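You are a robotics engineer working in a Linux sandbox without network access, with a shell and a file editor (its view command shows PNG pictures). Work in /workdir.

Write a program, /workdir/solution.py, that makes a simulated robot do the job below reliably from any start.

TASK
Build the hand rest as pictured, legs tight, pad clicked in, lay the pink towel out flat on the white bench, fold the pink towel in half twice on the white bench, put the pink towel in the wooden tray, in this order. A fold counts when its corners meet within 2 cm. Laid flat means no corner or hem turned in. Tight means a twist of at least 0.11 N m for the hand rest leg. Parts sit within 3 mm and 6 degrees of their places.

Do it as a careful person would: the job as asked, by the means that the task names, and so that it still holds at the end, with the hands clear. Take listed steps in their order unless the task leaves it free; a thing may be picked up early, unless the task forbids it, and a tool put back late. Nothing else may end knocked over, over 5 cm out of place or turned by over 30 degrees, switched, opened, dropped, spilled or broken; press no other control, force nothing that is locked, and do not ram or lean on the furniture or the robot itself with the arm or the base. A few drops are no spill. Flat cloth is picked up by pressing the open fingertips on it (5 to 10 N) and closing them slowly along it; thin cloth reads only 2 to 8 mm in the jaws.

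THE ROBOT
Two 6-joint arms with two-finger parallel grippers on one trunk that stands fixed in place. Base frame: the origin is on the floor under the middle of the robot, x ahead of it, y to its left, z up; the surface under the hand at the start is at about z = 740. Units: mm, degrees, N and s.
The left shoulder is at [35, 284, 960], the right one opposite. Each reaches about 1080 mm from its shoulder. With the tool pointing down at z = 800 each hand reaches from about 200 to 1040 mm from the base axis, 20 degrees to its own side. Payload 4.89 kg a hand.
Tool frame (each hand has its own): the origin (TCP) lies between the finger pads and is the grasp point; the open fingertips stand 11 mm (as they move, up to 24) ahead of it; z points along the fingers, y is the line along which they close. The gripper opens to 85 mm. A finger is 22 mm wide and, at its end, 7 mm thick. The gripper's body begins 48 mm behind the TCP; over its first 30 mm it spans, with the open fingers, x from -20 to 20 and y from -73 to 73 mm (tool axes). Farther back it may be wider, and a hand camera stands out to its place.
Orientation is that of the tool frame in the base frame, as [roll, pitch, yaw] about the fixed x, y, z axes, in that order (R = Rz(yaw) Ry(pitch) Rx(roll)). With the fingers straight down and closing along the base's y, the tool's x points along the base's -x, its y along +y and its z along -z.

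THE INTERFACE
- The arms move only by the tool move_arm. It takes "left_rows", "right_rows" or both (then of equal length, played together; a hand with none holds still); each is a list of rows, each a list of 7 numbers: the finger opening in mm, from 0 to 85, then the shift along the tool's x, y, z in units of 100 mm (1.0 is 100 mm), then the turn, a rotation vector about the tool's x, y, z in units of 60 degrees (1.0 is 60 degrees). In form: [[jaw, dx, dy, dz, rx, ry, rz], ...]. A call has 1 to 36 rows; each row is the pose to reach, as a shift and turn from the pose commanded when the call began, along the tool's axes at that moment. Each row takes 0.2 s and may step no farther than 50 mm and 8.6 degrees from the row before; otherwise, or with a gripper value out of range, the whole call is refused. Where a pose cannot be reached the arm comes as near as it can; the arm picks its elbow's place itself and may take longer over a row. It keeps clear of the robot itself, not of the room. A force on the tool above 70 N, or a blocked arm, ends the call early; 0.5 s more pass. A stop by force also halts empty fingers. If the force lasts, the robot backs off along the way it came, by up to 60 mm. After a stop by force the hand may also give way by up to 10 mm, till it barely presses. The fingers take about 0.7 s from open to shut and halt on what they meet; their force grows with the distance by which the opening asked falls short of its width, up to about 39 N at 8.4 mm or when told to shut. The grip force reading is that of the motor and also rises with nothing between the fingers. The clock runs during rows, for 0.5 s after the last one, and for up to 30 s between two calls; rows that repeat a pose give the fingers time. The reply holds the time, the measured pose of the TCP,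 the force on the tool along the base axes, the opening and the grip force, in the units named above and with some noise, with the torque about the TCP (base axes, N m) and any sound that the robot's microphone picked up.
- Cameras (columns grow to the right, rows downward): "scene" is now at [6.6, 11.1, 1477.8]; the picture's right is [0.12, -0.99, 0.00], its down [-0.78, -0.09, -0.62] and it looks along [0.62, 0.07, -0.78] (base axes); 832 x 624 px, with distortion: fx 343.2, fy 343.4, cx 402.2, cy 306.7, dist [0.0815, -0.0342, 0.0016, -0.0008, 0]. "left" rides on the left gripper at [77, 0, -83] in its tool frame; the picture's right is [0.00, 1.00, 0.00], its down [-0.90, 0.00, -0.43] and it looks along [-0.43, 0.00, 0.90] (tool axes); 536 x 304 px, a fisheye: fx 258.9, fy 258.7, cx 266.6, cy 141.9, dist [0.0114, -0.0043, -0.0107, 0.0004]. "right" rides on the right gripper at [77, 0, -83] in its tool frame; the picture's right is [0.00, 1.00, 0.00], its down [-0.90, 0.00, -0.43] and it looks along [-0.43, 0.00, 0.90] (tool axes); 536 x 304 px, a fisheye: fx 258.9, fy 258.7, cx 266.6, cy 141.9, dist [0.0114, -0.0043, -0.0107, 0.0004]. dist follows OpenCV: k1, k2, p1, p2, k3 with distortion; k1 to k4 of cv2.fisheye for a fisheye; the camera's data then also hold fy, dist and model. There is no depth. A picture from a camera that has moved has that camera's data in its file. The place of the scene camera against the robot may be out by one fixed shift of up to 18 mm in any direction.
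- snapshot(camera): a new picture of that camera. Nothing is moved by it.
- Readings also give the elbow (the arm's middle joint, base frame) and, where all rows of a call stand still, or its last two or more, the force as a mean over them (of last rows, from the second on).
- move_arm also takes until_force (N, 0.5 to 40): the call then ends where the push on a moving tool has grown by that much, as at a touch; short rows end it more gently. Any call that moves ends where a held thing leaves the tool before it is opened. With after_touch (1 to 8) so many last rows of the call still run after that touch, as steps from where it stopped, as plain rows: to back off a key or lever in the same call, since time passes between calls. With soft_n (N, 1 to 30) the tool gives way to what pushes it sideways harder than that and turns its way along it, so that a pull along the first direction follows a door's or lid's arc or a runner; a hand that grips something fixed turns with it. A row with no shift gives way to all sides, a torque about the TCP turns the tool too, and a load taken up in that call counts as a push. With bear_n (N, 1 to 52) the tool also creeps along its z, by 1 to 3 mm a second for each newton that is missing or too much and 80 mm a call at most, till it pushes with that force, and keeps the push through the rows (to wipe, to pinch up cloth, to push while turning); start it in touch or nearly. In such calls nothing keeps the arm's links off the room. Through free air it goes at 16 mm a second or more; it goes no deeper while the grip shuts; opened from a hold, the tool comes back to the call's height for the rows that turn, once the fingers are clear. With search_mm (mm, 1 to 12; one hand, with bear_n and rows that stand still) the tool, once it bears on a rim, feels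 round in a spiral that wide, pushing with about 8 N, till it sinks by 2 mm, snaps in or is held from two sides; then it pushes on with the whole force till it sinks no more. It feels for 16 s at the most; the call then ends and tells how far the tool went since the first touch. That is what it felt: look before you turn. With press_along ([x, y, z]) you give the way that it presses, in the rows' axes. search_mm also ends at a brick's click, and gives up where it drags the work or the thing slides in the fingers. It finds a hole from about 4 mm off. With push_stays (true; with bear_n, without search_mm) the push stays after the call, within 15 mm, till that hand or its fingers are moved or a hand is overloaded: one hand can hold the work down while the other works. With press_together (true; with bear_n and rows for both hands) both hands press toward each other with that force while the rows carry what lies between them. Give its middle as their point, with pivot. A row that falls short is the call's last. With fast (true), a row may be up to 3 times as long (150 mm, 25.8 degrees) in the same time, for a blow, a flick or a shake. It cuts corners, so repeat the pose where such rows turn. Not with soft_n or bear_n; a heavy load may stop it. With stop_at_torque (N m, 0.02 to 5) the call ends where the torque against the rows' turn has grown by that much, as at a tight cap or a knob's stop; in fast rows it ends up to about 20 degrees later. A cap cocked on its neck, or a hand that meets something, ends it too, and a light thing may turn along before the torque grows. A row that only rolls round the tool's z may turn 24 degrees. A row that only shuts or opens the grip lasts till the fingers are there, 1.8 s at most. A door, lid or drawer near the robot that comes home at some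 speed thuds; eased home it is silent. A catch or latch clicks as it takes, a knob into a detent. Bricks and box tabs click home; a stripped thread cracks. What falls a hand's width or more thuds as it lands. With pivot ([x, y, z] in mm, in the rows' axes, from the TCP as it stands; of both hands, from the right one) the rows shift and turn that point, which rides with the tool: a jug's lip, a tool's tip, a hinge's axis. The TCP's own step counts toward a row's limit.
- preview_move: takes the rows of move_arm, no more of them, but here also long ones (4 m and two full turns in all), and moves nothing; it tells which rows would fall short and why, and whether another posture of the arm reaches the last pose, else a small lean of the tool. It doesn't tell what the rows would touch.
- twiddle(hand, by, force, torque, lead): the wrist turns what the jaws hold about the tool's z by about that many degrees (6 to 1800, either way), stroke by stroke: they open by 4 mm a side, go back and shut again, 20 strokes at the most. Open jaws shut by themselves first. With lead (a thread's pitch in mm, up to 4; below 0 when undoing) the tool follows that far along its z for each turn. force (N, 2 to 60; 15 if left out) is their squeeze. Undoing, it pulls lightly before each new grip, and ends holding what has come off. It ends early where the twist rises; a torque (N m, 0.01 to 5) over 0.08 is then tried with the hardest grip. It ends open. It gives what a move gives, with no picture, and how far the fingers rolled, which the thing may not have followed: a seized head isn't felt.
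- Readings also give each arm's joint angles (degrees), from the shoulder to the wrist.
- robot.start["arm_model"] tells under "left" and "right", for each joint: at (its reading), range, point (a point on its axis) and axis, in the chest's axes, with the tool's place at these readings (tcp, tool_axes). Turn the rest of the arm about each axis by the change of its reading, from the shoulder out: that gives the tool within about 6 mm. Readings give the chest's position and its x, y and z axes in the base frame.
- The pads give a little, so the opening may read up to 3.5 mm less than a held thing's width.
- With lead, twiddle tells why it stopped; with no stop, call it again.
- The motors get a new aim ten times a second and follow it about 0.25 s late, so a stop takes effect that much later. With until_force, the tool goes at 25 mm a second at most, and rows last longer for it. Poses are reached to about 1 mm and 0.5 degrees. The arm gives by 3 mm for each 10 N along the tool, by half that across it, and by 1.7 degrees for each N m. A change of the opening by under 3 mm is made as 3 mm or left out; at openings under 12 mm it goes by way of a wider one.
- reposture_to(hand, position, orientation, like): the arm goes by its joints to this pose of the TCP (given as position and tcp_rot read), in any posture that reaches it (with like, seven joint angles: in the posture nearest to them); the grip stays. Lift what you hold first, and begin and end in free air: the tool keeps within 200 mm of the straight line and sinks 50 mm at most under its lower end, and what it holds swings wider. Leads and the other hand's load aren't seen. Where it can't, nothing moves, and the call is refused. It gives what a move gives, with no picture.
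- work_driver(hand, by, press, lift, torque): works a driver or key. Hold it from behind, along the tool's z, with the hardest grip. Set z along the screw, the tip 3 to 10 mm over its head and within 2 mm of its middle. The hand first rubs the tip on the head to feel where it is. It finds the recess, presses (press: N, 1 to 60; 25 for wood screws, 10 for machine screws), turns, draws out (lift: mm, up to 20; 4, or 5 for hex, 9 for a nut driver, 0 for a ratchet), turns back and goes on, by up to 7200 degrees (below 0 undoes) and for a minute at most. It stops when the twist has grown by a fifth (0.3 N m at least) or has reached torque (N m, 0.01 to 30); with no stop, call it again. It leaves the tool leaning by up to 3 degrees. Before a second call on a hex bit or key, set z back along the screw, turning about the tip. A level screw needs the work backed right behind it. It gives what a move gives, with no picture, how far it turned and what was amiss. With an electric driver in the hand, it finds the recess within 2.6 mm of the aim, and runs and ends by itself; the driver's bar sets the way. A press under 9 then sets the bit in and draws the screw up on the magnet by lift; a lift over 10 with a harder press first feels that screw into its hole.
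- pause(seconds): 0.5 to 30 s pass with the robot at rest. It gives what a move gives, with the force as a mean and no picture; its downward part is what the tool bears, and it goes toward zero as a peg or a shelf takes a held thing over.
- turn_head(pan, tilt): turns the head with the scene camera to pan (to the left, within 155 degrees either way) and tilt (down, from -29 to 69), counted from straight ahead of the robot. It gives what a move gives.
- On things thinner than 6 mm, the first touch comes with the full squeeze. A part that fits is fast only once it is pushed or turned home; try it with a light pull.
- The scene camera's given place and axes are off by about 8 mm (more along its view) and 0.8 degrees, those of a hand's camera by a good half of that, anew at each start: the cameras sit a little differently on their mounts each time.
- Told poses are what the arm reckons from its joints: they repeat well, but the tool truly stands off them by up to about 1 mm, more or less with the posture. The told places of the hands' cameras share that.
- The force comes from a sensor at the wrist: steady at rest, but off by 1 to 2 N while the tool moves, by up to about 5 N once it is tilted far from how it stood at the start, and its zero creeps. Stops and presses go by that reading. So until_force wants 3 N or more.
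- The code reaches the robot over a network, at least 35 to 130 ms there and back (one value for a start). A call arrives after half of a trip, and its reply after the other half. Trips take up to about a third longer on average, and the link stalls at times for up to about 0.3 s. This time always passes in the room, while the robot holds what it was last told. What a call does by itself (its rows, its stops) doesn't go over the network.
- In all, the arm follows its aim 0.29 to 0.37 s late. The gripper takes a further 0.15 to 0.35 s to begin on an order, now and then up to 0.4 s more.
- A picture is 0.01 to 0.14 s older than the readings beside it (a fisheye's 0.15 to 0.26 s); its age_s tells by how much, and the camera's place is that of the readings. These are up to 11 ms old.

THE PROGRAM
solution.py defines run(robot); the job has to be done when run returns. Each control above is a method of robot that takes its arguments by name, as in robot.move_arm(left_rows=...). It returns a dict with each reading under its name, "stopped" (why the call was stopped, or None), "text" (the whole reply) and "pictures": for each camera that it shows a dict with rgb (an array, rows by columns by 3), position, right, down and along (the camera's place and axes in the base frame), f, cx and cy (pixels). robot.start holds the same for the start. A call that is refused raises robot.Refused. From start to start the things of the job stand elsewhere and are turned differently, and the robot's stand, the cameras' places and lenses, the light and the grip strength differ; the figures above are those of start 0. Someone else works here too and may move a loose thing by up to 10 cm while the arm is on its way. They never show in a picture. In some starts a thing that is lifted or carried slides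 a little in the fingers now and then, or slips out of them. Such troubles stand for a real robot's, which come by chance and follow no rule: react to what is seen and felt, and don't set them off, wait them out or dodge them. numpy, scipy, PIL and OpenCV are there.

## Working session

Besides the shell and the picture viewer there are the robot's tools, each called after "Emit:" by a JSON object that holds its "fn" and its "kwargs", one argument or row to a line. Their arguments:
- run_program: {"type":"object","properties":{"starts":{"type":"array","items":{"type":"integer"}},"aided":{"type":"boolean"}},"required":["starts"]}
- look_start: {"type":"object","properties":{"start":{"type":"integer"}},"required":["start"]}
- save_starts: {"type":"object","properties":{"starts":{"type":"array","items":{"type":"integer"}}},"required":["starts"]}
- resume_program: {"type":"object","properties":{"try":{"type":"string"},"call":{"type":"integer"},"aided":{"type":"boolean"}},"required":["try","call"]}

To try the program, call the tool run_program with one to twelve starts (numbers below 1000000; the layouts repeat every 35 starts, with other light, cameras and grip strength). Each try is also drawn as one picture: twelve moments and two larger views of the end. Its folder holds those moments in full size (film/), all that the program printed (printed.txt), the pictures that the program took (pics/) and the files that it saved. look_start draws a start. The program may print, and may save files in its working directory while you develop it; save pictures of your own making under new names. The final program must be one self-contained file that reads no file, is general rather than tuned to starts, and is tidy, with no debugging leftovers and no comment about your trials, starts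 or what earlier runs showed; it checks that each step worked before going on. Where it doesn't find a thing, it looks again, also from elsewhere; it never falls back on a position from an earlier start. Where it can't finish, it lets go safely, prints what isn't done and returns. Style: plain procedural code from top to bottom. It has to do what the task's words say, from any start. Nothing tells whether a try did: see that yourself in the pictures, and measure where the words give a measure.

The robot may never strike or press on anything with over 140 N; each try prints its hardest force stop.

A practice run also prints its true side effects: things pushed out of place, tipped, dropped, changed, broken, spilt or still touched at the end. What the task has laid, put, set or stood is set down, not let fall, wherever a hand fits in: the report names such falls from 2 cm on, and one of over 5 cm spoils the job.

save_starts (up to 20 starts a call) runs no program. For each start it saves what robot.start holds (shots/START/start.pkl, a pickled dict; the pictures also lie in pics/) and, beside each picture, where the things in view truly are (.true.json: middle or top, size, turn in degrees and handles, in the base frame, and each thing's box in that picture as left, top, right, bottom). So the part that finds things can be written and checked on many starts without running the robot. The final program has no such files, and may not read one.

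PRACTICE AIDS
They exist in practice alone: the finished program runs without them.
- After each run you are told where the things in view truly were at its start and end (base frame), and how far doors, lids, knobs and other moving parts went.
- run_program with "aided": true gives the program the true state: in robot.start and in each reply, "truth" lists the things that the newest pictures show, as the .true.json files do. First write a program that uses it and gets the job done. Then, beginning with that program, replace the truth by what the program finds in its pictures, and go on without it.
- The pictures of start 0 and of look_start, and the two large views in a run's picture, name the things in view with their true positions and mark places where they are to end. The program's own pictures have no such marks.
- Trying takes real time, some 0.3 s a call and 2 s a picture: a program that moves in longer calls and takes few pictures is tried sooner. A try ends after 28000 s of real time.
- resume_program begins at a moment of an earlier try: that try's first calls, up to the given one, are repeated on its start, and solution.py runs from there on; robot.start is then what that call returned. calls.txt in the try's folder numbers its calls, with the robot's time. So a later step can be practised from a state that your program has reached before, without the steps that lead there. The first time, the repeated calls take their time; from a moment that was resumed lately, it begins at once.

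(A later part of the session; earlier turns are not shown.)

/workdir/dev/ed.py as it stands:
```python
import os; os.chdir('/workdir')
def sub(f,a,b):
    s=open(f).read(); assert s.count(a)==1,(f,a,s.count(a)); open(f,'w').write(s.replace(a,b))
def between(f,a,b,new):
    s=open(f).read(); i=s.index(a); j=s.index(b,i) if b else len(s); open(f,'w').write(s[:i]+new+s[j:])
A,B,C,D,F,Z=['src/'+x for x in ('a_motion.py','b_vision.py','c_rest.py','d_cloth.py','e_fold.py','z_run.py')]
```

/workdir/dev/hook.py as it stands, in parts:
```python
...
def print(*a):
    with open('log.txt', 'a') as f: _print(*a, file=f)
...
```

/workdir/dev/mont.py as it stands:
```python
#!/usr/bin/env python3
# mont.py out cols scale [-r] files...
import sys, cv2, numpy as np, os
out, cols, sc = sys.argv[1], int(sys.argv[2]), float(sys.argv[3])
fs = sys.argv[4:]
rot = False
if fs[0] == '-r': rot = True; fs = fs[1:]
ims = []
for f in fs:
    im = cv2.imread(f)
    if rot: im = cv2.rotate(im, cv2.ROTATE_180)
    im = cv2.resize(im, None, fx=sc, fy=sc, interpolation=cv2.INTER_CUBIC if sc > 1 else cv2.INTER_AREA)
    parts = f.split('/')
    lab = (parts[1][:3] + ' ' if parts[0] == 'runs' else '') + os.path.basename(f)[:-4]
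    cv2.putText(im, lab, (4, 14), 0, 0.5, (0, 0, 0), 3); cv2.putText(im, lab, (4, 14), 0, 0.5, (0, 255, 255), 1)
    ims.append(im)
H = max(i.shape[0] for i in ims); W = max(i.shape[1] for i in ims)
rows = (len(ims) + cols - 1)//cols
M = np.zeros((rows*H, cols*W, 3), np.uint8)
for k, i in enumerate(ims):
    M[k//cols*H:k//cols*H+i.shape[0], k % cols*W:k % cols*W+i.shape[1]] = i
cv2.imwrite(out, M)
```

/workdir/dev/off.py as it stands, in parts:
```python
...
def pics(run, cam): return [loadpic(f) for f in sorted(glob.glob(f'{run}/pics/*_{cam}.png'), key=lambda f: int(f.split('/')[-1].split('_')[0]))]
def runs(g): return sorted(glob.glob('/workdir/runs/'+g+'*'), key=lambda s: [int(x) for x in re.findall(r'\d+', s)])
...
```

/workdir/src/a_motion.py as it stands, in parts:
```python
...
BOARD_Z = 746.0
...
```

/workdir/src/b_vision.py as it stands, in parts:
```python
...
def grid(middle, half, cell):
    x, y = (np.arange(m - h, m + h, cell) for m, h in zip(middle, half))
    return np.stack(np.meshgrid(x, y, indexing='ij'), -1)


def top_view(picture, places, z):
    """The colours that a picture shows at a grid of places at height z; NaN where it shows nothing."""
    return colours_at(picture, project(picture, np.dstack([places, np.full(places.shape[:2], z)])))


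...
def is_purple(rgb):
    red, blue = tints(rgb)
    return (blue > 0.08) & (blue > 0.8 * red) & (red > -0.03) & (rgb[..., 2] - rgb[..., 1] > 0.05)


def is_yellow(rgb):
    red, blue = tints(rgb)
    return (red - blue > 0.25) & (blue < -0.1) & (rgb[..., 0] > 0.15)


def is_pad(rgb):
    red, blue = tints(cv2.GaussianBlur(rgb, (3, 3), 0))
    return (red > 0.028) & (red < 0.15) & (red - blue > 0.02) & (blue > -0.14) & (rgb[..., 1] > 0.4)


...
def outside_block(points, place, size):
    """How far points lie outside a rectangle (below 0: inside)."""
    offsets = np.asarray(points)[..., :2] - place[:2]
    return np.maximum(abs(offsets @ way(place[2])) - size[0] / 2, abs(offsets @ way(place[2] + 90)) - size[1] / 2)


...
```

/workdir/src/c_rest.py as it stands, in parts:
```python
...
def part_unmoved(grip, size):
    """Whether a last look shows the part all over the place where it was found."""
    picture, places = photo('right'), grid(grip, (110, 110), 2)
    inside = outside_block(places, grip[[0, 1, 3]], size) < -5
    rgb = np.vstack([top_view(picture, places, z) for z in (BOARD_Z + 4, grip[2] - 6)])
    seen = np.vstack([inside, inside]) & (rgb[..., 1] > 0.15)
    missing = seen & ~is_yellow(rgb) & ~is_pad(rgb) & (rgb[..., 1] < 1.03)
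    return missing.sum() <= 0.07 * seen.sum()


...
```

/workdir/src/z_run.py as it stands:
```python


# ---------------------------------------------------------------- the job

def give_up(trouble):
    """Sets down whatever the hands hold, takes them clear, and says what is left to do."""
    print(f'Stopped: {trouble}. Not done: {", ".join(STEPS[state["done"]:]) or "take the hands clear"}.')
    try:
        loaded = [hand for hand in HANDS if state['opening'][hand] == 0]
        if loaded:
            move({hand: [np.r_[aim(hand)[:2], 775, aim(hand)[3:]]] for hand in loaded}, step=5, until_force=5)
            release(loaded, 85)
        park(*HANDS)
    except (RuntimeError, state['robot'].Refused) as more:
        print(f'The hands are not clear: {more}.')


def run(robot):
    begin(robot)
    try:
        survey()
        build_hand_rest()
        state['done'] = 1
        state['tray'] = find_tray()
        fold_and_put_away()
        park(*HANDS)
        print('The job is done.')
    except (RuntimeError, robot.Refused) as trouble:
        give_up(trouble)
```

Emit:
{"fn": "run_program", "kwargs": {
  "starts": [144,151,166,174,146,175,176,177,178,193,195,183],
  "aided": true
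}}

```text
start 144: the program ran to its end; ended at 1146 s after 486 calls; force stops 0; side effects: none; picture: runs/029_start144/film.png
truly, at the start (base frame, mm): hand rest deck middle [545.0, -197.0, 754.0], turned 0.0 degrees; hand rest leg middle [412.0, -180.0, 780.0], turned -95.0 degrees; hand rest leg middle [364.0, -75.0, 780.0], turned -13.0 degrees; wrist pad middle [429.0, -339.0, 761.0], turned -4.0 degrees; pink towel middle [432.0, 165.0, 768.0], its own corners [[358.0, 259.0, 743.0], [489.0, 191.0, 743.0], [366.0, 64.0, 743.0], [462.0, 239.0, 784.0]], 18% lying open; white bench top [695.0, 140.0, 740.0], turned 90.0 degrees; wooden tray top [504.0, 504.0, 746.0], turned -108.0 degrees; hand rest base middle [545.0, -103.0, 756.0], turned 0.0 degrees; purple work board middle [500.0, -195.0, 747.0], turned -90.0 degrees; wooden tray middle [504.0, 504.0, 754.0], turned -108.0 degrees; leaflet middle [902.0, 418.0, 873.0], turned -100.0 degrees
truly, at the end (base frame, mm): hand rest deck middle [546.0, -105.0, 825.0], turned -1.0 degrees; hand rest leg middle [610.0, -106.0, 792.0], turned -91.0 degrees; hand rest leg middle [480.0, -104.0, 792.0], turned -12.0 degrees; wrist pad middle [546.0, -105.0, 843.0], turned -1.0 degrees; pink towel middle [440.0, 521.0, 765.0], its own corners [[406.0, 581.0, 749.0], [363.0, 586.0, 772.0], [398.0, 585.0, 750.0], [403.0, 586.0, 751.0]], 22% lying open; white bench top [695.0, 140.0, 740.0], turned 90.0 degrees; wooden tray top [504.0, 504.0, 746.0], turned -108.0 degrees; wooden tray middle [504.0, 504.0, 754.0], turned -108.0 degrees

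start 151: the program ran to its end; ended at 773 s after 309 calls; force stops 0; side effects: none; picture: runs/029_start151/film.png
truly, at the start (base frame, mm): hand rest deck middle [645.0, -197.0, 754.0], turned 0.0 degrees; hand rest leg middle [511.0, -119.0, 780.0], turned -100.0 degrees; hand rest leg middle [489.0, -174.0, 780.0], turned -60.0 degrees; wrist pad middle [675.0, -333.0, 762.0], turned -45.0 degrees; pink towel middle [576.0, 175.0, 765.0], its own corners [[497.0, 269.0, 743.0], [617.0, 181.0, 742.0], [491.0, 105.0, 743.0], [613.0, 286.0, 744.0]], 24% lying open; white bench top [795.0, 140.0, 740.0], turned 90.0 degrees; wooden tray top [610.0, 483.0, 746.0], turned -85.0 degrees; hand rest base middle [645.0, -103.0, 756.0], turned 0.0 degrees; purple work board middle [600.0, -195.0, 747.0], turned -90.0 degrees; wooden tray middle [610.0, 483.0, 754.0], turned -85.0 degrees
truly, at the end (base frame, mm): hand rest deck middle [645.0, -103.0, 825.0], turned 0.0 degrees; hand rest leg middle [710.0, -103.0, 792.0], turned -98.0 degrees; hand rest leg middle [580.0, -103.0, 792.0], turned -56.0 degrees; wrist pad middle [645.0, -103.0, 843.0], turned 0.0 degrees; pink towel middle [571.0, 467.0, 762.0], its own corners [[489.0, 502.0, 749.0], [493.0, 504.0, 750.0], [499.0, 506.0, 749.0], [482.0, 500.0, 756.0]], 23% lying open; white bench top [795.0, 140.0, 740.0], turned 90.0 degrees; wooden tray top [610.0, 483.0, 746.0], turned -85.0 degrees; wooden tray middle [610.0, 483.0, 754.0], turned -85.0 degrees

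start 166: the program ran to its end; ended at 831 s after 323 calls; force stops 0; side effects: none; picture: runs/029_start166/film.png
truly, at the start (base frame, mm): hand rest deck middle [495.0, -247.0, 754.0], turned 0.0 degrees; hand rest leg middle [295.0, -221.0, 780.0], turned 85.0 degrees; hand rest leg middle [296.0, -127.0, 780.0], turned 15.0 degrees; wrist pad middle [387.0, -383.0, 762.0], turned -144.0 degrees; pink towel middle [434.0, 118.0, 764.0], its own corners [[357.0, 209.0, 743.0], [473.0, 125.0, 742.0], [371.0, 25.0, 743.0], [476.0, 221.0, 745.0]], 21% lying open; white bench top [645.0, 90.0, 740.0], turned 90.0 degrees; wooden tray top [419.0, 452.0, 746.0], turned -94.0 degrees; leaflet middle [820.0, 435.0, 873.0], turned -98.0 degrees; purple work board middle [450.0, -245.0, 747.0], turned -90.0 degrees; hand rest base middle [495.0, -153.0, 756.0], turned 0.0 degrees; wooden tray middle [419.0, 452.0, 754.0], turned -94.0 degrees
truly, at the end (base frame, mm): hand rest deck middle [493.0, -156.0, 825.0], turned 2.0 degrees; hand rest leg middle [558.0, -153.0, 792.0], turned 90.0 degrees; hand rest leg middle [428.0, -159.0, 792.0], turned 20.0 degrees; wrist pad middle [493.0, -156.0, 843.0], turned -178.0 degrees; pink towel middle [409.0, 452.0, 760.0], its own corners [[302.0, 493.0, 749.0], [311.0, 508.0, 749.0], [333.0, 515.0, 749.0], [299.0, 479.0, 760.0]], 26% lying open; white bench top [645.0, 90.0, 740.0], turned 90.0 degrees; wooden tray top [419.0, 453.0, 746.0], turned -94.0 degrees; wooden tray middle [419.0, 453.0, 754.0], turned -94.0 degrees

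start 174: the program ran to its end; ended at 809 s after 319 calls; force stops 0; side effects: none; picture: runs/029_start174/film.png
truly, at the start (base frame, mm): hand rest deck middle [545.0, -247.0, 754.0], turned 0.0 degrees; hand rest leg middle [354.0, -295.0, 780.0], turned -7.0 degrees; hand rest leg middle [374.0, -138.0, 780.0], turned -148.0 degrees; wrist pad middle [594.0, -387.0, 761.0], turned -8.0 degrees; pink towel middle [519.0, 76.0, 768.0], its own corners [[433.0, 141.0, 743.0], [558.0, 82.0, 742.0], [485.0, -42.0, 743.0], [520.0, 197.0, 743.0]], 20% lying open; white bench top [695.0, 90.0, 740.0], turned 90.0 degrees; wooden tray top [484.0, 389.0, 746.0], turned -82.0 degrees; purple work board middle [500.0, -245.0, 747.0], turned -90.0 degrees; leaflet middle [814.0, 441.0, 873.0], turned -97.0 degrees; hand rest base middle [545.0, -153.0, 756.0], turned 0.0 degrees; wooden tray middle [484.0, 389.0, 754.0], turned -82.0 degrees
truly, at the end (base frame, mm): hand rest deck middle [544.0, -153.0, 825.0], turned 0.0 degrees; hand rest leg middle [609.0, -153.0, 792.0], turned -4.0 degrees; hand rest leg middle [479.0, -153.0, 792.0], turned -145.0 degrees; wrist pad middle [544.0, -153.0, 843.0], turned 0.0 degrees; pink towel middle [450.0, 372.0, 762.0], its own corners [[359.0, 405.0, 749.0], [397.0, 426.0, 749.0], [369.0, 415.0, 749.0], [364.0, 411.0, 749.0]], 24% lying open; white bench top [695.0, 90.0, 740.0], turned 90.0 degrees; wooden tray top [484.0, 389.0, 746.0], turned -82.0 degrees; wooden tray middle [484.0, 389.0, 754.0], turned -82.0 degrees

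start 146: the program ran to its end; ended at 950 s after 410 calls; force stops 0; side effects: none; picture: runs/029_start146/film.png
truly, at the start (base frame, mm): hand rest deck middle [445.0, -297.0, 754.0], turned 0.0 degrees; hand rest leg middle [232.0, -243.0, 780.0], turned 58.0 degrees; hand rest leg middle [305.0, -206.0, 780.0], turned 95.0 degrees; wrist pad middle [445.0, -385.0, 762.0], turned 0.0 degrees; pink towel middle [386.0, 30.0, 765.0], its own corners [[301.0, 115.0, 743.0], [424.0, 39.0, 742.0], [307.0, -58.0, 745.0], [421.0, 144.0, 745.0]], 24% lying open; white bench top [595.0, 40.0, 740.0], turned 90.0 degrees; wooden tray top [381.0, 307.0, 746.0], turned -79.0 degrees; leaflet middle [805.0, 363.0, 873.0], turned -84.0 degrees; wooden tray middle [381.0, 307.0, 754.0], turned -79.0 degrees; hand rest base middle [445.0, -203.0, 756.0], turned 0.0 degrees; purple work board middle [400.0, -295.0, 747.0], turned -90.0 degrees
truly, at the end (base frame, mm): hand rest deck middle [444.0, -203.0, 825.0], turned 0.0 degrees; hand rest leg middle [380.0, -203.0, 792.0], turned 62.0 degrees; hand rest leg middle [510.0, -203.0, 792.0], turned 99.0 degrees; wrist pad middle [444.0, -203.0, 843.0], turned 0.0 degrees; pink towel middle [355.0, 301.0, 761.0], its own corners [[277.0, 328.0, 749.0], [252.0, 312.0, 763.0], [251.0, 332.0, 750.0], [258.0, 335.0, 749.0]], 25% lying open; white bench top [595.0, 40.0, 740.0], turned 90.0 degrees; wooden tray top [381.0, 307.0, 746.0], turned -79.0 degrees; wooden tray middle [381.0, 307.0, 754.0], turned -79.0 degrees

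start 175: the program ran to its end; ended at 820 s after 317 calls; force stops 0; side effects: none; picture: runs/029_start175/film.png
truly, at the start (base frame, mm): hand rest deck middle [595.0, -247.0, 754.0], turned 0.0 degrees; hand rest leg middle [406.0, -189.0, 780.0], turned 178.0 degrees; hand rest leg middle [413.0, -134.0, 780.0], turned 120.0 degrees; wrist pad middle [614.0, -386.0, 762.0], turned 30.0 degrees; pink towel middle [575.0, 72.0, 768.0], its own corners [[490.0, 154.0, 743.0], [628.0, 97.0, 743.0], [506.0, -35.0, 744.0], [587.0, 177.0, 743.0]], 20% lying open; white bench top [745.0, 90.0, 740.0], turned 90.0 degrees; wooden tray top [534.0, 455.0, 746.0], turned -73.0 degrees; hand rest base middle [595.0, -153.0, 756.0], turned 0.0 degrees; purple work board middle [550.0, -245.0, 747.0], turned -90.0 degrees; wooden tray middle [534.0, 455.0, 754.0], turned -73.0 degrees
truly, at the end (base frame, mm): hand rest deck middle [595.0, -152.0, 825.0], turned 0.0 degrees; hand rest leg middle [660.0, -153.0, 792.0], turned -178.0 degrees; hand rest leg middle [530.0, -153.0, 792.0], turned 124.0 degrees; wrist pad middle [595.0, -152.0, 843.0], turned 0.0 degrees; pink towel middle [517.0, 447.0, 762.0], its own corners [[409.0, 434.0, 749.0], [426.0, 467.0, 750.0], [415.0, 461.0, 751.0], [409.0, 450.0, 752.0]], 24% lying open; white bench top [745.0, 90.0, 740.0], turned 90.0 degrees; wooden tray top [534.0, 455.0, 746.0], turned -73.0 degrees; wooden tray middle [534.0, 455.0, 754.0], turned -73.0 degrees

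start 176: the program ran to its end; ended at 1025 s after 446 calls; force stops 0; side effects: none; picture: runs/029_start176/film.png
truly, at the start (base frame, mm): hand rest deck middle [595.0, -297.0, 754.0], turned 0.0 degrees; hand rest leg middle [415.0, -249.0, 780.0], turned 111.0 degrees; hand rest leg middle [404.0, -344.0, 780.0], turned -112.0 degrees; wrist pad middle [595.0, -385.0, 762.0], turned 0.0 degrees; pink towel middle [541.0, 83.0, 764.0], its own corners [[464.0, 153.0, 743.0], [574.0, 81.0, 742.0], [455.0, -15.0, 756.0], [564.0, 208.0, 743.0]], 23% lying open; white bench top [745.0, 40.0, 740.0], turned 90.0 degrees; wooden tray top [527.0, 393.0, 746.0], turned -110.0 degrees; hand rest base middle [595.0, -203.0, 756.0], turned 0.0 degrees; purple work board middle [550.0, -295.0, 747.0], turned -90.0 degrees; wooden tray middle [527.0, 393.0, 754.0], turned -110.0 degrees; leaflet middle [839.0, 411.0, 873.0], turned -92.0 degrees
truly, at the end (base frame, mm): hand rest deck middle [594.0, -203.0, 825.0], turned 0.0 degrees; hand rest leg middle [660.0, -203.0, 792.0], turned 108.0 degrees; hand rest leg middle [530.0, -203.0, 792.0], turned -111.0 degrees; wrist pad middle [594.0, -203.0, 843.0], turned 0.0 degrees; pink towel middle [518.0, 400.0, 760.0], its own corners [[472.0, 476.0, 749.0], [424.0, 476.0, 757.0], [438.0, 483.0, 749.0], [452.0, 483.0, 750.0]], 27% lying open; white bench top [745.0, 40.0, 740.0], turned 90.0 degrees; wooden tray top [527.0, 393.0, 746.0], turned -110.0 degrees; wooden tray middle [527.0, 393.0, 754.0], turned -110.0 degrees

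start 177: the program ran to its end; ended at 731 s after 281 calls; force stops 0; side effects: none; picture: runs/029_start177/film.png
truly, at the start (base frame, mm): hand rest deck middle [595.0, -147.0, 754.0], turned 0.0 degrees; hand rest leg middle [399.0, -132.0, 780.0], turned 21.0 degrees; hand rest leg middle [460.0, -68.0, 780.0], turned 46.0 degrees; wrist pad middle [571.0, -247.0, 762.0], turned 2.0 degrees; pink towel middle [596.0, 203.0, 766.0], its own corners [[525.0, 305.0, 743.0], [652.0, 218.0, 743.0], [514.0, 98.0, 743.0], [648.0, 308.0, 744.0]], 23% lying open; white bench top [745.0, 190.0, 740.0], turned 90.0 degrees; wooden tray top [538.0, 502.0, 746.0], turned -119.0 degrees; hand rest base middle [595.0, -53.0, 756.0], turned 0.0 degrees; purple work board middle [550.0, -145.0, 747.0], turned -90.0 degrees; wooden tray middle [538.0, 502.0, 754.0], turned -119.0 degrees
truly, at the end (base frame, mm): hand rest deck middle [594.0, -52.0, 825.0], turned 0.0 degrees; hand rest leg middle [529.0, -52.0, 792.0], turned 26.0 degrees; hand rest leg middle [659.0, -52.0, 792.0], turned 47.0 degrees; wrist pad middle [594.0, -52.0, 843.0], turned 0.0 degrees; pink towel middle [516.0, 510.0, 762.0], its own corners [[469.0, 593.0, 749.0], [445.0, 592.0, 763.0], [438.0, 583.0, 759.0], [472.0, 582.0, 749.0]], 24% lying open; white bench top [745.0, 190.0, 740.0], turned 90.0 degrees; wooden tray top [538.0, 502.0, 746.0], turned -119.0 degrees; wooden tray middle [538.0, 502.0, 754.0], turned -119.0 degrees

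start 178: the program ran to its end; ended at 1036 s after 448 calls; force stops 0; side effects: none; picture: runs/029_start178/film.png
truly, at the start (base frame, mm): hand rest deck middle [545.0, -247.0, 754.0], turned 0.0 degrees; hand rest leg middle [347.0, -138.0, 780.0], turned -117.0 degrees; hand rest leg middle [338.0, -262.0, 780.0], turned 152.0 degrees; wrist pad middle [447.0, -351.0, 762.0], turned 0.0 degrees; pink towel middle [468.0, 67.0, 767.0], its own corners [[388.0, 154.0, 743.0], [528.0, 73.0, 743.0], [381.0, -12.0, 743.0], [447.0, 192.0, 750.0]], 23% lying open; white bench top [695.0, 90.0, 740.0], turned 90.0 degrees; wooden tray top [489.0, 362.0, 746.0], turned -105.0 degrees; wooden tray middle [489.0, 362.0, 754.0], turned -105.0 degrees; hand rest base middle [545.0, -153.0, 756.0], turned 0.0 degrees; purple work board middle [500.0, -245.0, 747.0], turned -90.0 degrees
truly, at the end (base frame, mm): hand rest deck middle [544.0, -152.0, 825.0], turned -1.0 degrees; hand rest leg middle [479.0, -150.0, 792.0], turned -113.0 degrees; hand rest leg middle [609.0, -153.0, 792.0], turned 155.0 degrees; wrist pad middle [544.0, -152.0, 843.0], turned -1.0 degrees; pink towel middle [472.0, 377.0, 760.0], its own corners [[405.0, 454.0, 781.0], [393.0, 434.0, 751.0], [388.0, 455.0, 749.0], [399.0, 457.0, 775.0]], 25% lying open; white bench top [695.0, 90.0, 740.0], turned 90.0 degrees; wooden tray top [489.0, 362.0, 746.0], turned -105.0 degrees; wooden tray middle [489.0, 362.0, 754.0], turned -105.0 degrees

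start 193: the program ran to its end; ended at 892 s after 338 calls; force stops 0; side effects: none; picture: runs/029_start193/film.png
truly, at the start (base frame, mm): hand rest deck middle [595.0, -347.0, 754.0], turned 0.0 degrees; hand rest leg middle [413.0, -303.0, 780.0], turned -55.0 degrees; hand rest leg middle [398.0, -244.0, 780.0], turned -13.0 degrees; wrist pad middle [603.0, -451.0, 762.0], turned -5.0 degrees; pink towel middle [584.0, -12.0, 767.0], its own corners [[514.0, 87.0, 743.0], [641.0, -4.0, 743.0], [499.0, -66.0, 743.0], [603.0, 109.0, 743.0]], 23% lying open; white bench top [745.0, -10.0, 740.0], turned 90.0 degrees; wooden tray top [518.0, 337.0, 746.0], turned -97.0 degrees; purple work board middle [550.0, -345.0, 747.0], turned -90.0 degrees; wooden tray middle [518.0, 337.0, 754.0], turned -97.0 degrees; hand rest base middle [595.0, -253.0, 756.0], turned 0.0 degrees; leaflet middle [826.0, 355.0, 873.0], turned -92.0 degrees
truly, at the end (base frame, mm): hand rest deck middle [596.0, -255.0, 825.0], turned 1.0 degrees; hand rest leg middle [531.0, -255.0, 792.0], turned -9.0 degrees; wrist pad middle [596.0, -255.0, 843.0], turned 1.0 degrees; pink towel middle [490.0, 333.0, 761.0], its own corners [[397.0, 389.0, 754.0], [416.0, 389.0, 749.0], [432.0, 386.0, 749.0], [395.0, 389.0, 778.0]], 25% lying open; white bench top [745.0, -10.0, 740.0], turned 90.0 degrees; wooden tray top [518.0, 337.0, 746.0], turned -97.0 degrees; wooden tray middle [518.0, 337.0, 754.0], turned -97.0 degrees

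start 195: the program ran to its end; ended at 547 s after 185 calls; force stops 0; side effects: none; picture: runs/029_start195/film.png
truly, at the start (base frame, mm): hand rest deck middle [645.0, -347.0, 754.0], turned 0.0 degrees; hand rest leg middle [448.0, -301.0, 780.0], turned -171.0 degrees; hand rest leg middle [478.0, -346.0, 780.0], turned -113.0 degrees; wrist pad middle [645.0, -435.0, 762.0], turned 0.0 degrees; pink towel middle [581.0, 39.0, 767.0], its own corners [[504.0, 139.0, 743.0], [637.0, 57.0, 743.0], [499.0, -46.0, 745.0], [621.0, 131.0, 743.0]], 21% lying open; white bench top [795.0, -10.0, 740.0], turned 90.0 degrees; wooden tray top [626.0, 356.0, 746.0], turned -103.0 degrees; purple work board middle [600.0, -345.0, 747.0], turned -90.0 degrees; hand rest base middle [645.0, -253.0, 756.0], turned 0.0 degrees; wooden tray middle [626.0, 356.0, 754.0], turned -103.0 degrees
truly, at the end (base frame, mm): hand rest deck middle [645.0, -254.0, 825.0], turned 0.0 degrees; hand rest leg middle [580.0, -254.0, 792.0], turned -167.0 degrees; hand rest leg middle [710.0, -254.0, 792.0], turned -109.0 degrees; wrist pad middle [645.0, -435.0, 762.0], turned 0.0 degrees; pink towel middle [581.0, 39.0, 767.0], its own corners [[504.0, 139.0, 743.0], [637.0, 57.0, 743.0], [499.0, -46.0, 745.0], [621.0, 131.0, 743.0]], 21% lying open; white bench top [795.0, -10.0, 740.0], turned 90.0 degrees; wooden tray top [626.0, 356.0, 746.0], turned -103.0 degrees
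GIVEUP the pad does not go into the deck

start 183: the program ran to its end; ended at 989 s after 397 calls; force stops 0; side effects: none; picture: runs/029_start183/film.png
truly, at the start (base frame, mm): hand rest deck middle [545.0, -147.0, 754.0], turned 0.0 degrees; hand rest leg middle [353.0, -61.0, 780.0], turned 144.0 degrees; hand rest leg middle [403.0, -79.0, 780.0], turned -135.0 degrees; wrist pad middle [545.0, -235.0, 762.0], turned 0.0 degrees; pink towel middle [531.0, 249.0, 767.0], its own corners [[478.0, 351.0, 743.0], [591.0, 257.0, 743.0], [445.0, 207.0, 743.0], [534.0, 370.0, 746.0]], 20% lying open; white bench top [695.0, 190.0, 740.0], turned 90.0 degrees; wooden tray top [505.0, 545.0, 746.0], turned -101.0 degrees; hand rest base middle [545.0, -53.0, 756.0], turned 0.0 degrees; purple work board middle [500.0, -145.0, 747.0], turned -90.0 degrees; leaflet middle [856.0, 560.0, 873.0], turned -92.0 degrees; wooden tray middle [505.0, 545.0, 754.0], turned -101.0 degrees
truly, at the end (base frame, mm): hand rest deck middle [544.0, -53.0, 825.0], turned 0.0 degrees; hand rest leg middle [480.0, -52.0, 792.0], turned 147.0 degrees; hand rest leg middle [610.0, -52.0, 792.0], turned -131.0 degrees; wrist pad middle [544.0, -53.0, 844.0], turned 0.0 degrees; pink towel middle [477.0, 545.0, 761.0], its own corners [[406.0, 602.0, 749.0], [388.0, 604.0, 751.0], [386.0, 595.0, 755.0], [411.0, 595.0, 749.0]], 25% lying open; white bench top [695.0, 190.0, 740.0], turned 90.0 degrees; wooden tray top [505.0, 545.0, 746.0], turned -101.0 degrees; wooden tray middle [505.0, 545.0, 754.0], turned -101.0 degrees
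```

```bash
cd /workdir; bash dev/R 029 | grep -v "f=0\|touch\|STROKE" | sed 's/ open0\.[0-9]*//; s/\.0//g' | cut -c1-130
```

```text
## 144 spans: 451 236 247 405 206 221 
variant {aside: 56, lean1: 42}
f=1 385x144 s12 top767 FOLD1 [1,6,5] [-2,6,16] vis [-1,1,9,-1]
f=1 380x144 s16 top772 ROSS spread 376 [[2,6,5],[369,-19,4],[376,-1,-1]] slid [12,-5]
f=1 382x142 s16 top776 ROSS spread 371 [[1,5,5],[365,-27,5],[371,6,-1]] slid [19,-11]
f=None 380x143 s20 top777 ROSS spread 369 [[2,5,5],[362,-26,5],[369,8,-1]] slid [26,-24]
f=1 384x145 s10 top767 FOLD1 [2,7,6] [1,2,6] vis [1,3,7,-4]
  stage 2 slid [13,-7]
  stage 3 slid [12,-7]
f=2 197x145 s12 top778 ROSS spread 18 [[1,7,6],[-6,8,12],[12,9,23]] slid [1,-8]
f=2 183x141 s17 top782 TRAY spread 22 [[2,21,6],[-6,20,9],[6,21,30]] off [-7,-3] 5
   PAT spread 22 [[1,21,6],[-6,20,9],[8,20,32]] top 783
## 146 spans: 0 451 244 202 245 246 
variant {aside: 56, lean1: 42}
f=1 385x142 s13 top772 FOLD1 [4,11,5] [3,2,11] vis [-3,5,5,0]
  stage 2 slid [14,-6]
  stage 3 slid [10,-7]
f=2 196x142 s18 top784 ROSS spread 21 [[5,10,5],[-7,8,12],[12,-1,26]] slid [-5,-10]
f=2 184x136 s15 top790 TRAY spread 20 [[-3,15,0],[-6,19,6],[8,15,34]] off [7,-5] 5
   PAT spread 24 [[-4,19,0],[-7,23,5],[9,17,26]] top 784
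## 151 spans: 0 374 346 
variant {aside: 42, lean1: 42}
      #157 t476 {} l [517.4,255.6,805.8] F[-0.4,-0.2,-0.2] w4 r [514.7,100.1,802.7] F[-0.7,-0.2,-0.4] w0.3 stopped in row 3 (right
f=1 386x142 s15 top768 FOLD1 [5,4,5] [3,-2,11] vis [-2,2,8,1]
  stage 2 slid [14,-7]
  stage 3 slid [14,-7]
f=2 198x145 s15 top775 ROSS spread 18 [[5,3,5],[-3,4,11],[14,8,19]] slid [2,-11]
f=2 184x136 s12 top789 TRAY spread 17 [[-9,8,4],[-13,10,9],[-1,15,33]] off [3,-16] 7
   PAT spread 17 [[-11,10,3],[-13,12,9],[1,15,33]] top 783
## 166 spans: 275 179 244 
variant {aside: 56, lean1: 48}
f=1 385x144 s11 top767 FOLD1 [2,8,8] [0,6,12] vis [-2,5,5,4]
  stage 2 slid [11,-6]
  stage 3 slid [11,-6]
f=2 196x142 s13 top780 ROSS spread 18 [[2,8,7],[-3,3,17],[15,-2,24]] slid [0,-12]
f=2 191x138 s14 top781 TRAY spread 22 [[-12,0,1],[-8,-9,10],[6,-13,32]] off [8,-2] 9
   PAT spread 23 [[-12,-1,4],[-8,-9,11],[8,-13,25]] top 777
## 174 spans: 451 344 214 
variant {aside: 42, lean1: 48}
f=1 383x143 s10 top765 FOLD1 [1,7,7] [0,6,8] vis [-2,4,5,4]
  stage 2 slid [12,-7]
  stage 3 slid [12,-7]
f=2 194x143 s11 top771 ROSS spread 16 [[2,6,7],[-8,2,14],[8,1,19]] slid [-2,-8]
f=2 193x131 s13 top782 TRAY spread 16 [[-14,0,0],[-16,2,7],[-3,2,18]] off [5,-13] 3
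   PAT spread 17 [[-15,0,0],[-17,3,8],[-3,3,18]] top 782
## 175 spans: 444 305 242 
variant {aside: 42, lean1: 42}
f=1 385x143 s12 top770 FOLD1 [-3,2,6] [-3,5,10] vis [-4,0,4,3]
  stage 2 slid [11,-9]
  stage 3 slid [11,-9]
f=2 196x140 s10 top771 ROSS spread 15 [[-2,1,6],[-7,-2,13],[8,-3,20]] slid [1,-14]
f=2 191x132 s15 top783 TRAY spread 14 [[-9,1,4],[-11,-1,10],[3,-3,19]] off [1,-3] 13
   PAT spread 14 [[-9,1,5],[-11,-1,10],[3,-3,19]] top 783
## 176 spans: 428 250 209 178 195 195 181 244 
variant {aside: 56, lean1: 48}
      #182 t549 {} l [826.5,-54.1,827.9] F[-0.4,-0.5,-0.5] w4.3 r [405.7,-54.3,827.6] F[0,0.4,0.5] w0 stopped in row 6 (right hand
f=1 385x144 s10 top761 FOLD1 [4,6,12] [2,0,11] vis [-2,4,6,3]
  stage 2 slid [12,-7]
  stage 3 slid [12,-7]
f=2 197x143 s10 top772 ROSS spread 20 [[3,7,9],[-6,5,16],[13,-1,26]] slid [-1,-13]
f=2 191x133 s10 top780 TRAY spread 16 [[-6,7,5],[-11,7,10],[4,1,27]] off [9,3] 3
   PAT spread 16 [[-6,7,5],[-11,7,10],[4,1,28]] top 779
## 177 spans: 448 230 
variant {aside: 42, lean1: 48}
f=1 382x143 s12 top771 FOLD1 [-2,9,5] [-3,5,5] vis [-3,6,1,5]
  stage 2 slid [8,-6]
  stage 3 slid [7,-6]
f=2 194x141 s8 top777 ROSS spread 17 [[-2,9,5],[1,4,19],[13,0,25]] slid [-2,-10]
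f=2 184x136 s19 top794 TRAY spread 13 [[-6,10,0],[-9,10,40],[4,8,45]] off [5,-5] 8
   PAT spread 17 [[-8,14,0],[-11,9,36],[6,6,42]] top 791
## 178 spans: 283 0 231 198 330 214 337 242 
variant {aside: 56, lean1: 42}
f=1 384x143 s13 top765 FOLD1 [-2,2,8] [-3,7,8] vis [-3,2,4,-0]
  stage 2 slid [10,-4]
  stage 3 slid [10,-4]
f=2 202x141 s9 top775 ROSS spread 31 [[-1,2,8],[6,-1,13],[30,-4,20]] slid [9,-4]
f=2 192x136 s16 top790 TRAY spread 32 [[-2,11,5],[12,16,32],[28,15,33]] off [8,3] 2
   PAT spread 36 [[-2,15,3],[13,19,25],[30,19,27]] top 789
## 183 spans: 271 220 346 227 219 193 
variant {aside: 42, lean1: 48}
f=1 384x143 s10 top764 FOLD1 [0,6,5] [0,4,8] vis [3,5,8,2]
  stage 2 slid [11,-6]
  stage 3 slid [11,-6]
f=2 193x148 s9 top770 ROSS spread 17 [[0,6,5],[4,11,18],[16,5,22]] slid [-1,-14]
f=2 184x136 s13 top792 TRAY spread 18 [[-5,7,3],[-10,15,29],[1,9,41]] off [6,-8] 9
   PAT spread 25 [[-6,17,0],[-4,25,13],[6,19,22]] top 778
## 193 spans: 0 192 240 
variant {aside: 42, lean1: 42}
f=1 385x142 s13 top773 FOLD1 [1,6,5] [3,5,8] vis [-1,3,8,2]
  stage 2 slid [12,-8]
  stage 3 slid [12,-8]
f=2 195x145 s11 top772 ROSS spread 18 [[2,7,5],[-1,7,14],[17,6,23]] slid [4,-9]
f=2 181x138 s15 top800 TRAY spread 22 [[-15,7,19],[-11,11,29],[7,7,51]] off [4,-11] 7
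   PAT spread 21 [[-14,12,0],[-13,17,9],[0,16,30]] top 785
## 195 spans: 
variant {aside: 56, lean1: 48}
GIVEUP Traceback (most recent call last):
    raise RuntimeError(trouble)
RuntimeError: the pad does not go into the deck
```

```bash
cd /workdir && bash dev/L 029_start195 200 | grep -A14 "lay_deck" | tail -12;  bash dev/L 029_start195 200 | grep "part_unmoved\|grasp" | tail -8; ls runs/029_start195/pics | tail -8
```

```text
match_block (  (197 50)) -> ([645.8,-435.9,-3.0] 0.94270295)
fit (  [645.8,-435.9,-3.0,0.0,0.0,0.0] blush (12 6 4 2.50)) -> ([647.7,-435.8,0.2,-0.1,0.4,-5.9] 0.88)
part_unmoved ([647.7,-435.8,773.1,0.2,0.1,0.0] (197 50)) -> False
grasp ([647.7,-435.8,773.1,0.2,0.1,0.0] (197 50)) -> False
seat ([647.7,-435.8,773.1,0.2,0.1,0.0] [644.8,-255.2,862.0,0.2,0.0,0.0] [644.8,-255.2,866.0,12.2,0.0,0.0] (197 50)) -> False
click_pad () -> None
match_block (  (210 58)) -> ([645.8,-253.9,0.0] 0.8377863)
fit (  [645.8,-253.9,0.0] yellowness) -> ([644.8,-255.3,0.2] 0.87)
match_block (  (197 50)) -> ([645.8,-435.9,-3.0] 0.94453955)
fit (  [645.8,-435.9,-3.0,0.0,0.0,0.0] blush (12 6 4 2.50)) -> ([647.1,-435.8,0.2,0.4,0.3,-3.6] 0.90)
part_unmoved ([647.1,-435.8,775.4,0.2,-0.4,0.0] (197 50)) -> False
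grasp ([647.1,-435.8,775.4,0.2,-0.4,0.0] (197 50)) -> False
part_unmoved ([647.7,-435.8,773.1,0.2,0.1,0.0] (197 50)) -> False
grasp ([647.7,-435.8,773.1,0.2,0.1,0.0] (197 50)) -> False
part_unmoved ([647.1,-435.8,775.4,0.2,-0.4,0.0] (197 50)) -> False
grasp ([647.1,-435.8,775.4,0.2,-0.4,0.0] (197 50)) -> False
part_unmoved ([647.3,-435.6,773.6,0.2,0.2,0.0] (197 50)) -> False
grasp ([647.3,-435.6,773.6,0.2,0.2,0.0] (197 50)) -> False
part_unmoved ([647.8,-435.8,774.3,0.2,-0.1,0.0] (197 50)) -> False
grasp ([647.8,-435.8,774.3,0.2,-0.1,0.0] (197 50)) -> False
207_right.json
207_right.png
209_right.json
209_right.png
211_right.json
211_right.png
214_right.json
214_right.png
```

```bash
cd /workdir && cat dev/off.py; python3 dev/mont.py w/m.png 2 0.9 runs/029_start195/pics/211_right.png runs/029_start195/pics/214_right.png
```

```text
import glob, json, re, sys, time
for f in sorted(glob.glob('/workdir/src/[a-y]_*.py')): exec(compile(open(f).read(), f, 'exec'))
np.set_printoptions(precision=2, suppress=True, linewidth=200)
state['cast'] = {c: np.zeros(3) for c in (*HANDS, 'scene')}; state['opening'] = {h: 85 for h in HANDS}
def reset(): state['mount'] = {c: np.zeros(9) for c in (*HANDS, 'scene')}
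reset()
def loadpic(f):
    d = json.load(open(f[:-4]+'.json')); d['rgb'] = cv2.imread(f)[..., ::-1].copy()
    return dict(develop(f[:-4].split('_')[-1], d), file=f)
def pics(run, cam): return [loadpic(f) for f in sorted(glob.glob(f'{run}/pics/*_{cam}.png'), key=lambda f: int(f.split('/')[-1].split('_')[0]))]
def runs(g): return sorted(glob.glob('/workdir/runs/'+g+'*'), key=lambda s: [int(x) for x in re.findall(r'\d+', s)])
def img(rgb): return np.uint8(np.clip(np.nan_to_num(rgb)[..., ::-1]*210, 0, 255)).copy()
def sheet(ims, cols, out='/workdir/w/a.png'):
    H = max(i.shape[0] for i in ims); W = max(i.shape[1] for i in ims)
    M = np.zeros((-(-len(ims)//cols)*H, cols*W, 3), np.uint8)
    for k, i in enumerate(ims): M[k//cols*H:k//cols*H+i.shape[0], k % cols*W:k % cols*W+i.shape[1]] = i
    cv2.imwrite(out, M)
```

View /workdir/w/m.png

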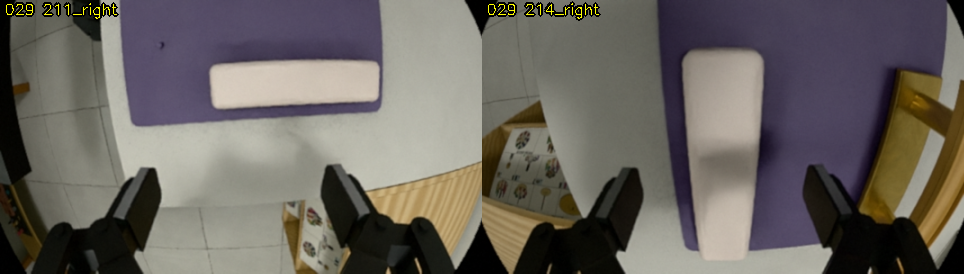

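```bash
cd /workdir && cat > /tmp/pu.py <<'E'
exec(open('/workdir/dev/off.py').read())
for r in runs('026')+runs('029'):
    L=open(r+'/log.txt').read().split('\n'); P=None; k=-1; out=[]
    for l in L:
        if 'snap right' in l: k+=1
        m=re.match(r'\s*part_unmoved \((\[.*?\]) \((\d+) (\d+)\)\) -> (\w+)',l)
        if m and (m[2]=='197' or m[4]=='False'):
            if P is None: P=pics(r,'right'); P=[p for p in P if not p['file'].split('/')[-1].startswith('000')]
            grip=np.array(eval(m[1])); size=(int(m[2]),int(m[3])); picture=P[k]; places=grid(grip,(110,110),2)
            inside = outside_block(places, grip[[0, 1, 3]], size) < -5
            rgb = np.vstack([top_view(picture, places, z) for z in (BOARD_Z + 4, grip[2] - 6)])
            seen = np.vstack([inside, inside]) & (rgb[..., 1] > 0.15)
            a = seen & ~is_yellow(rgb) & ~is_pad(rgb) & (rgb[..., 1] < 1.03)
            b = a & (is_purple(rgb) | (rgb[...,1]>0.8))
            out.append(f'{size[0]}{m[4][0]} {a.sum()/seen.sum():.2f} {b.sum()/seen.sum():.2f} {(seen&is_purple(rgb)).sum()/seen.sum():.2f}')
    print(r[-12:],' | '.join(out))
E
python3 /tmp/pu.py
```

```text
026_start144 197T 0.00 0.00 0.00
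026_start146 
026_start147 197T 0.00 0.00 0.00
026_start150 197T 0.00 0.00 0.00
026_start151 197T 0.02 0.00 0.00
026_start157 197T 0.00 0.00 0.00
026_start159 197F 1.00 1.00 1.00 | 197T 0.01 0.01 0.01
026_start163 197T 0.09 0.06 0.05
026_start165 197F 0.71 0.55 0.30 | 197T 0.01 0.01 0.00
026_start166 197T 0.00 0.00 0.00 | 197T 0.00 0.00 0.00
026_start173 197T 0.00 0.00 0.00
026_start174 197T 0.00 0.00 0.00
029_start144 210F 0.46 0.45 0.45 | 197T 0.00 0.00 0.00
029_start146 197T 0.00 0.00 0.00
029_start151 197T 0.02 0.00 0.00
029_start166 197T 0.00 0.00 0.00
029_start174 197T 0.00 0.00 0.00
029_start175 197T 0.00 0.00 0.00
029_start176 210F 0.11 0.09 0.10 | 197T 0.00 0.00 0.00
029_start177 197T 0.00 0.00 0.00
029_start178 197T 0.00 0.00 0.00
029_start183 197T 0.00 0.00 0.00
029_start193 197T 0.00 0.00 0.00 | 197T 0.00 0.00 0.00
029_start195 197F 0.18 0.13 0.00 | 197F 0.13 0.11 0.00 | 197F 0.33 0.23 0.00 | 197F 0.14 0.12 0.00/workdir/src/b_vision.py:15: RuntimeWarning: divide by zero encountered in divide
  rgb /= white[1] * state['cast'][camera]
/workdir/src/b_vision.py:15: RuntimeWarning: invalid value encountered in divide
  rgb /= white[1] * state['cast'][camera]
```

```bash
cd /workdir && python3 - <<'E'
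exec(open('dev/ed.py').read())
sub(C,'''    """Whether a last look shows the part all over the place where it was found."""''','''    """Whether a last look shows the part, and no bare board, where the part was found."""''')
sub(C,'''    missing = seen & ~is_yellow(rgb) & ~is_pad(rgb) & (rgb[..., 1] < 1.03)
    return missing.sum() <= 0.07 * seen.sum()''','''    there = is_yellow(rgb) | is_pad(rgb) | (rgb[..., 1] > 1.03)
    return is_purple(rgb)[seen].sum() <= 0.07 * seen.sum() and there[seen].sum() >= 0.4 * seen.sum()''')
E
for r in runs/029_start*; do echo -n "${r##*start}: "; grep -A1 "f=1.*FOLD1" $r/log.txt >/dev/null; awk '/snap left/{n=$1} /FOLD1/{a=n} /f=2.*ROSS/{b=n} END{print a,b}' $r/log.txt; done; for f in x1 x2 x3 x4 x5 x6 x7; do echo "== $f"; awk '/^def run/{p=1} p' dev/$f.py | cut -c1-170 | head -14; done
```

```text
144: #425 #447
146: #351 #373
151: #250 #272
166: #264 #286
174: #260 #282
175: #258 #280
176: #387 #409
177: #222 #244
178: #389 #411
183: #338 #360
193: #279 #301
195:  
== x1
def run(robot):
    setup(robot)
    near, far = ends(); a = bearing(far - near); u, v = way(a), way(a + 90)
    spots = {'left': (-20, -15), 'right': (-118, 19)}
    pinch({h: tips_at(pose(far - 20 * u + s * v, 752, a + 90, p), 40) for h, (s, p) in spots.items()}, None, 40)
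    def P(x, z, r, origin): return {h: tips_at(pose(origin + x * u + s * v, z, a + 90, p, r)) for h, (s, p) in spots.items()}
    def go(*pp): carry({h: [q[h] for q in pp] for h in spots}, 18)
    go(P(-70, 835, 0, far), P(-160, 880, -10, far), P(-240, 860, -25, far)); photo('left'); photo('scene')
    near = tc()[0][state['order'][:2], :2].mean(0)
    go(P(65, 800, -30, near), P(36, 768, -30, near)); photo('left')
    release(HANDS); step_aside(['right']); inspect('fold2')
    corner_carry(np.r_[lane(150, 30), 0], 740); inspect('carry')
    corner_carry(state['tray'], 746); C, t = tc(); look('left', state['tray'], 260, 0); report('tray', state['tray'][2])
== x2
def run(robot):
    setup(robot)
    ends(); o = state['order']
    for name, b, s, w, yaw in (('across', 14, 14, 36, 90), ('across', 9, 14, 36, 90), ('across', 4, 14, 36, 90), ('side', 8, 16, 40, 0), ('diag', 14, 14, 36, 45), ('side'
        C, _ = tc(); far = C[o[2:], :2].min(0)
        pinch({'left': tips_at(pose(far - [b, s], 750, yaw), w)}, None, w)
        move({'left': [shifted(aim('left'), [-10, 0, 25])]}, step=15)
        C, _ = tc(); tip = measured('left')[:3] - [0, 0, 24]
        print('RESULT', name, b, s, w, 'width', reading('left', 'width'), _s(C[o[2]] - tip), _s(C[o[3]] - tip)); photo('left')
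        move({'left': [shifted(aim('left'), [12, 0, -35])]}, step=15); release(['left'])
        C, _ = tc(); print('RESULT   after', _s(C[o[2]]), _s(C[o[3]]))
== x3
def run(robot):
    setup(robot)
    near, far = ends(); a = bearing(far - near); u, v = way(a), way(a + 90)
    def P(x, z, r, origin, w=0, back=0):
        return {'left': tips_at(pose(origin + x * u - 20 * v, z, a, r, 0), w), 'right': tips_at(pose(origin + (x + back) * u - 122 * v, z, a - 90, -19, r), w)}
    pinch(P(-3, 752, 0, far, 40, -14), None, 40)
    def go(*pp): carry({h: [q[h] for q in pp] for h in HANDS}, 18)
    go(P(-60, 835, 0, far, 0, -12), P(-150, 885, 0, far, 0, -6), P(-240, 865, 20, far)); photo('left')
    near = tc()[0][state['order'][:2], :2].mean(0)
    go(P(45, 805, 30, near, 0, 12), P(12, 768, 30, near, 0, 20)); photo('left')
    release(HANDS); step_aside(['right']); inspect('fold2')
    rim = find_towel(lane(130, 45), 50, 330, 748); TRIM['across3'] = 25
    by_spine(rim, tray(), BOARD_Z, 60); look('left', tray(), 260, 0); report('tray', tray()[2])
== x4
def run(robot):
    setup(robot); classic()
    for name, b, s, w, yaw, roll in (('side', 14, 28, 70, 0, -8), ('across', 28, 16, 70, 90, -8)):
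        C, _ = tc(); c = np.array([C[:, 0].mean(), C[:, 1].mean()])
        pinch({'left': tips_at(pose(c + [b, -s], 750, yaw, 0, roll), w)}, None, w)
        move({'left': [shifted(aim('left'), [5, -5, 25])]}, step=15)
        C, _ = tc(); tip = measured('left')[:3] - [0, 0, 24]
        print('RESULT', name, b, s, w, 'width', reading('left', 'width'), *[_s(C[k] - tip) for k in state['order']]); photo('left')
        move({'left': [shifted(aim('left'), [-5, 5, -45])]}, step=15); fingers(['left'], [w] * 3); move({'left': [shifted(aim('left'), [0, 0, 50])]}, step=15)
        inspect(name)
== x5
def run(robot):
    setup(robot)
    rim = find_towel(lane(190, 45), 60, 400, 745); ends(); state['tray'] = tray()
    keep = state['board'], state['rest']
    step_aside(['left'])
    for b in sorted({tuple(v) for v in BOARDS.values()}):
        state['board'] = np.r_[b, 0]; state['rest'] = state['board'] + [45, 92, 0]
        res = [''.join(str(int('fall short' not in robot.preview_move(**{h + '_rows': [row(aim(h), q, 40) for q in np.linspace(aim(h), p, 5)[1:]]})['text'])) for h, p in 
               for P in (hem_poses(lane(381, 115), 0, -4, 880, -15, 14), *(hem_poses(lane(0, 107), 0, 66 - l * 0.8, 815, l, 0) for l in (0, 15, 30)))]
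        print('RESULT reach', b, *res)
    state['board'], state['rest'] = keep
    fold_across(rim); step_aside(['right']); rim = find_towel(lane(100, 45), 50, 330, 748); report('fold2')
    filming(); put_in_tray(rim); look('left', tray(), 260, 0); report('tray', tray()[2])
== x6
def run(robot):
    setup(robot)
    rim = find_towel(lane(100, 45), 50, 330, 748); order4(); state['tray'] = tray()
    filming(); by_hem(rim, aside=58, inset=34, lean=0); look('left', tray(), 330, -90); report('tray', tray()[2])
== x7
def run(robot):
    begin(_Robot(robot)); state['cast']['right'] = np.ones(3)
    park(*HANDS); leg = np.array([232., -243])
    look('right', leg, 230, 90, 20)
    for back in (0, 20, 45):
        for z in (800, 855, 905):
            print('RESULT', back, z, [(yaw, int(can_reach.__wrapped__({'right': pose(leg - back * way(yaw), z, yaw)}))) for yaw in (-100, -60, 0, 60, 90, 130, 170)])
    for p in (pose(leg, 800, 90), pose(leg - [0, 45], 795, 90), pose(leg - [45, 0], 795, 0)):
        print('RESULT', robot.preview_move(right_rows=[row(aim('right'), q, 40) for q in np.linspace(aim('right'), p, 5)[1:]])['text'][:500].replace('\n', ' '))
```

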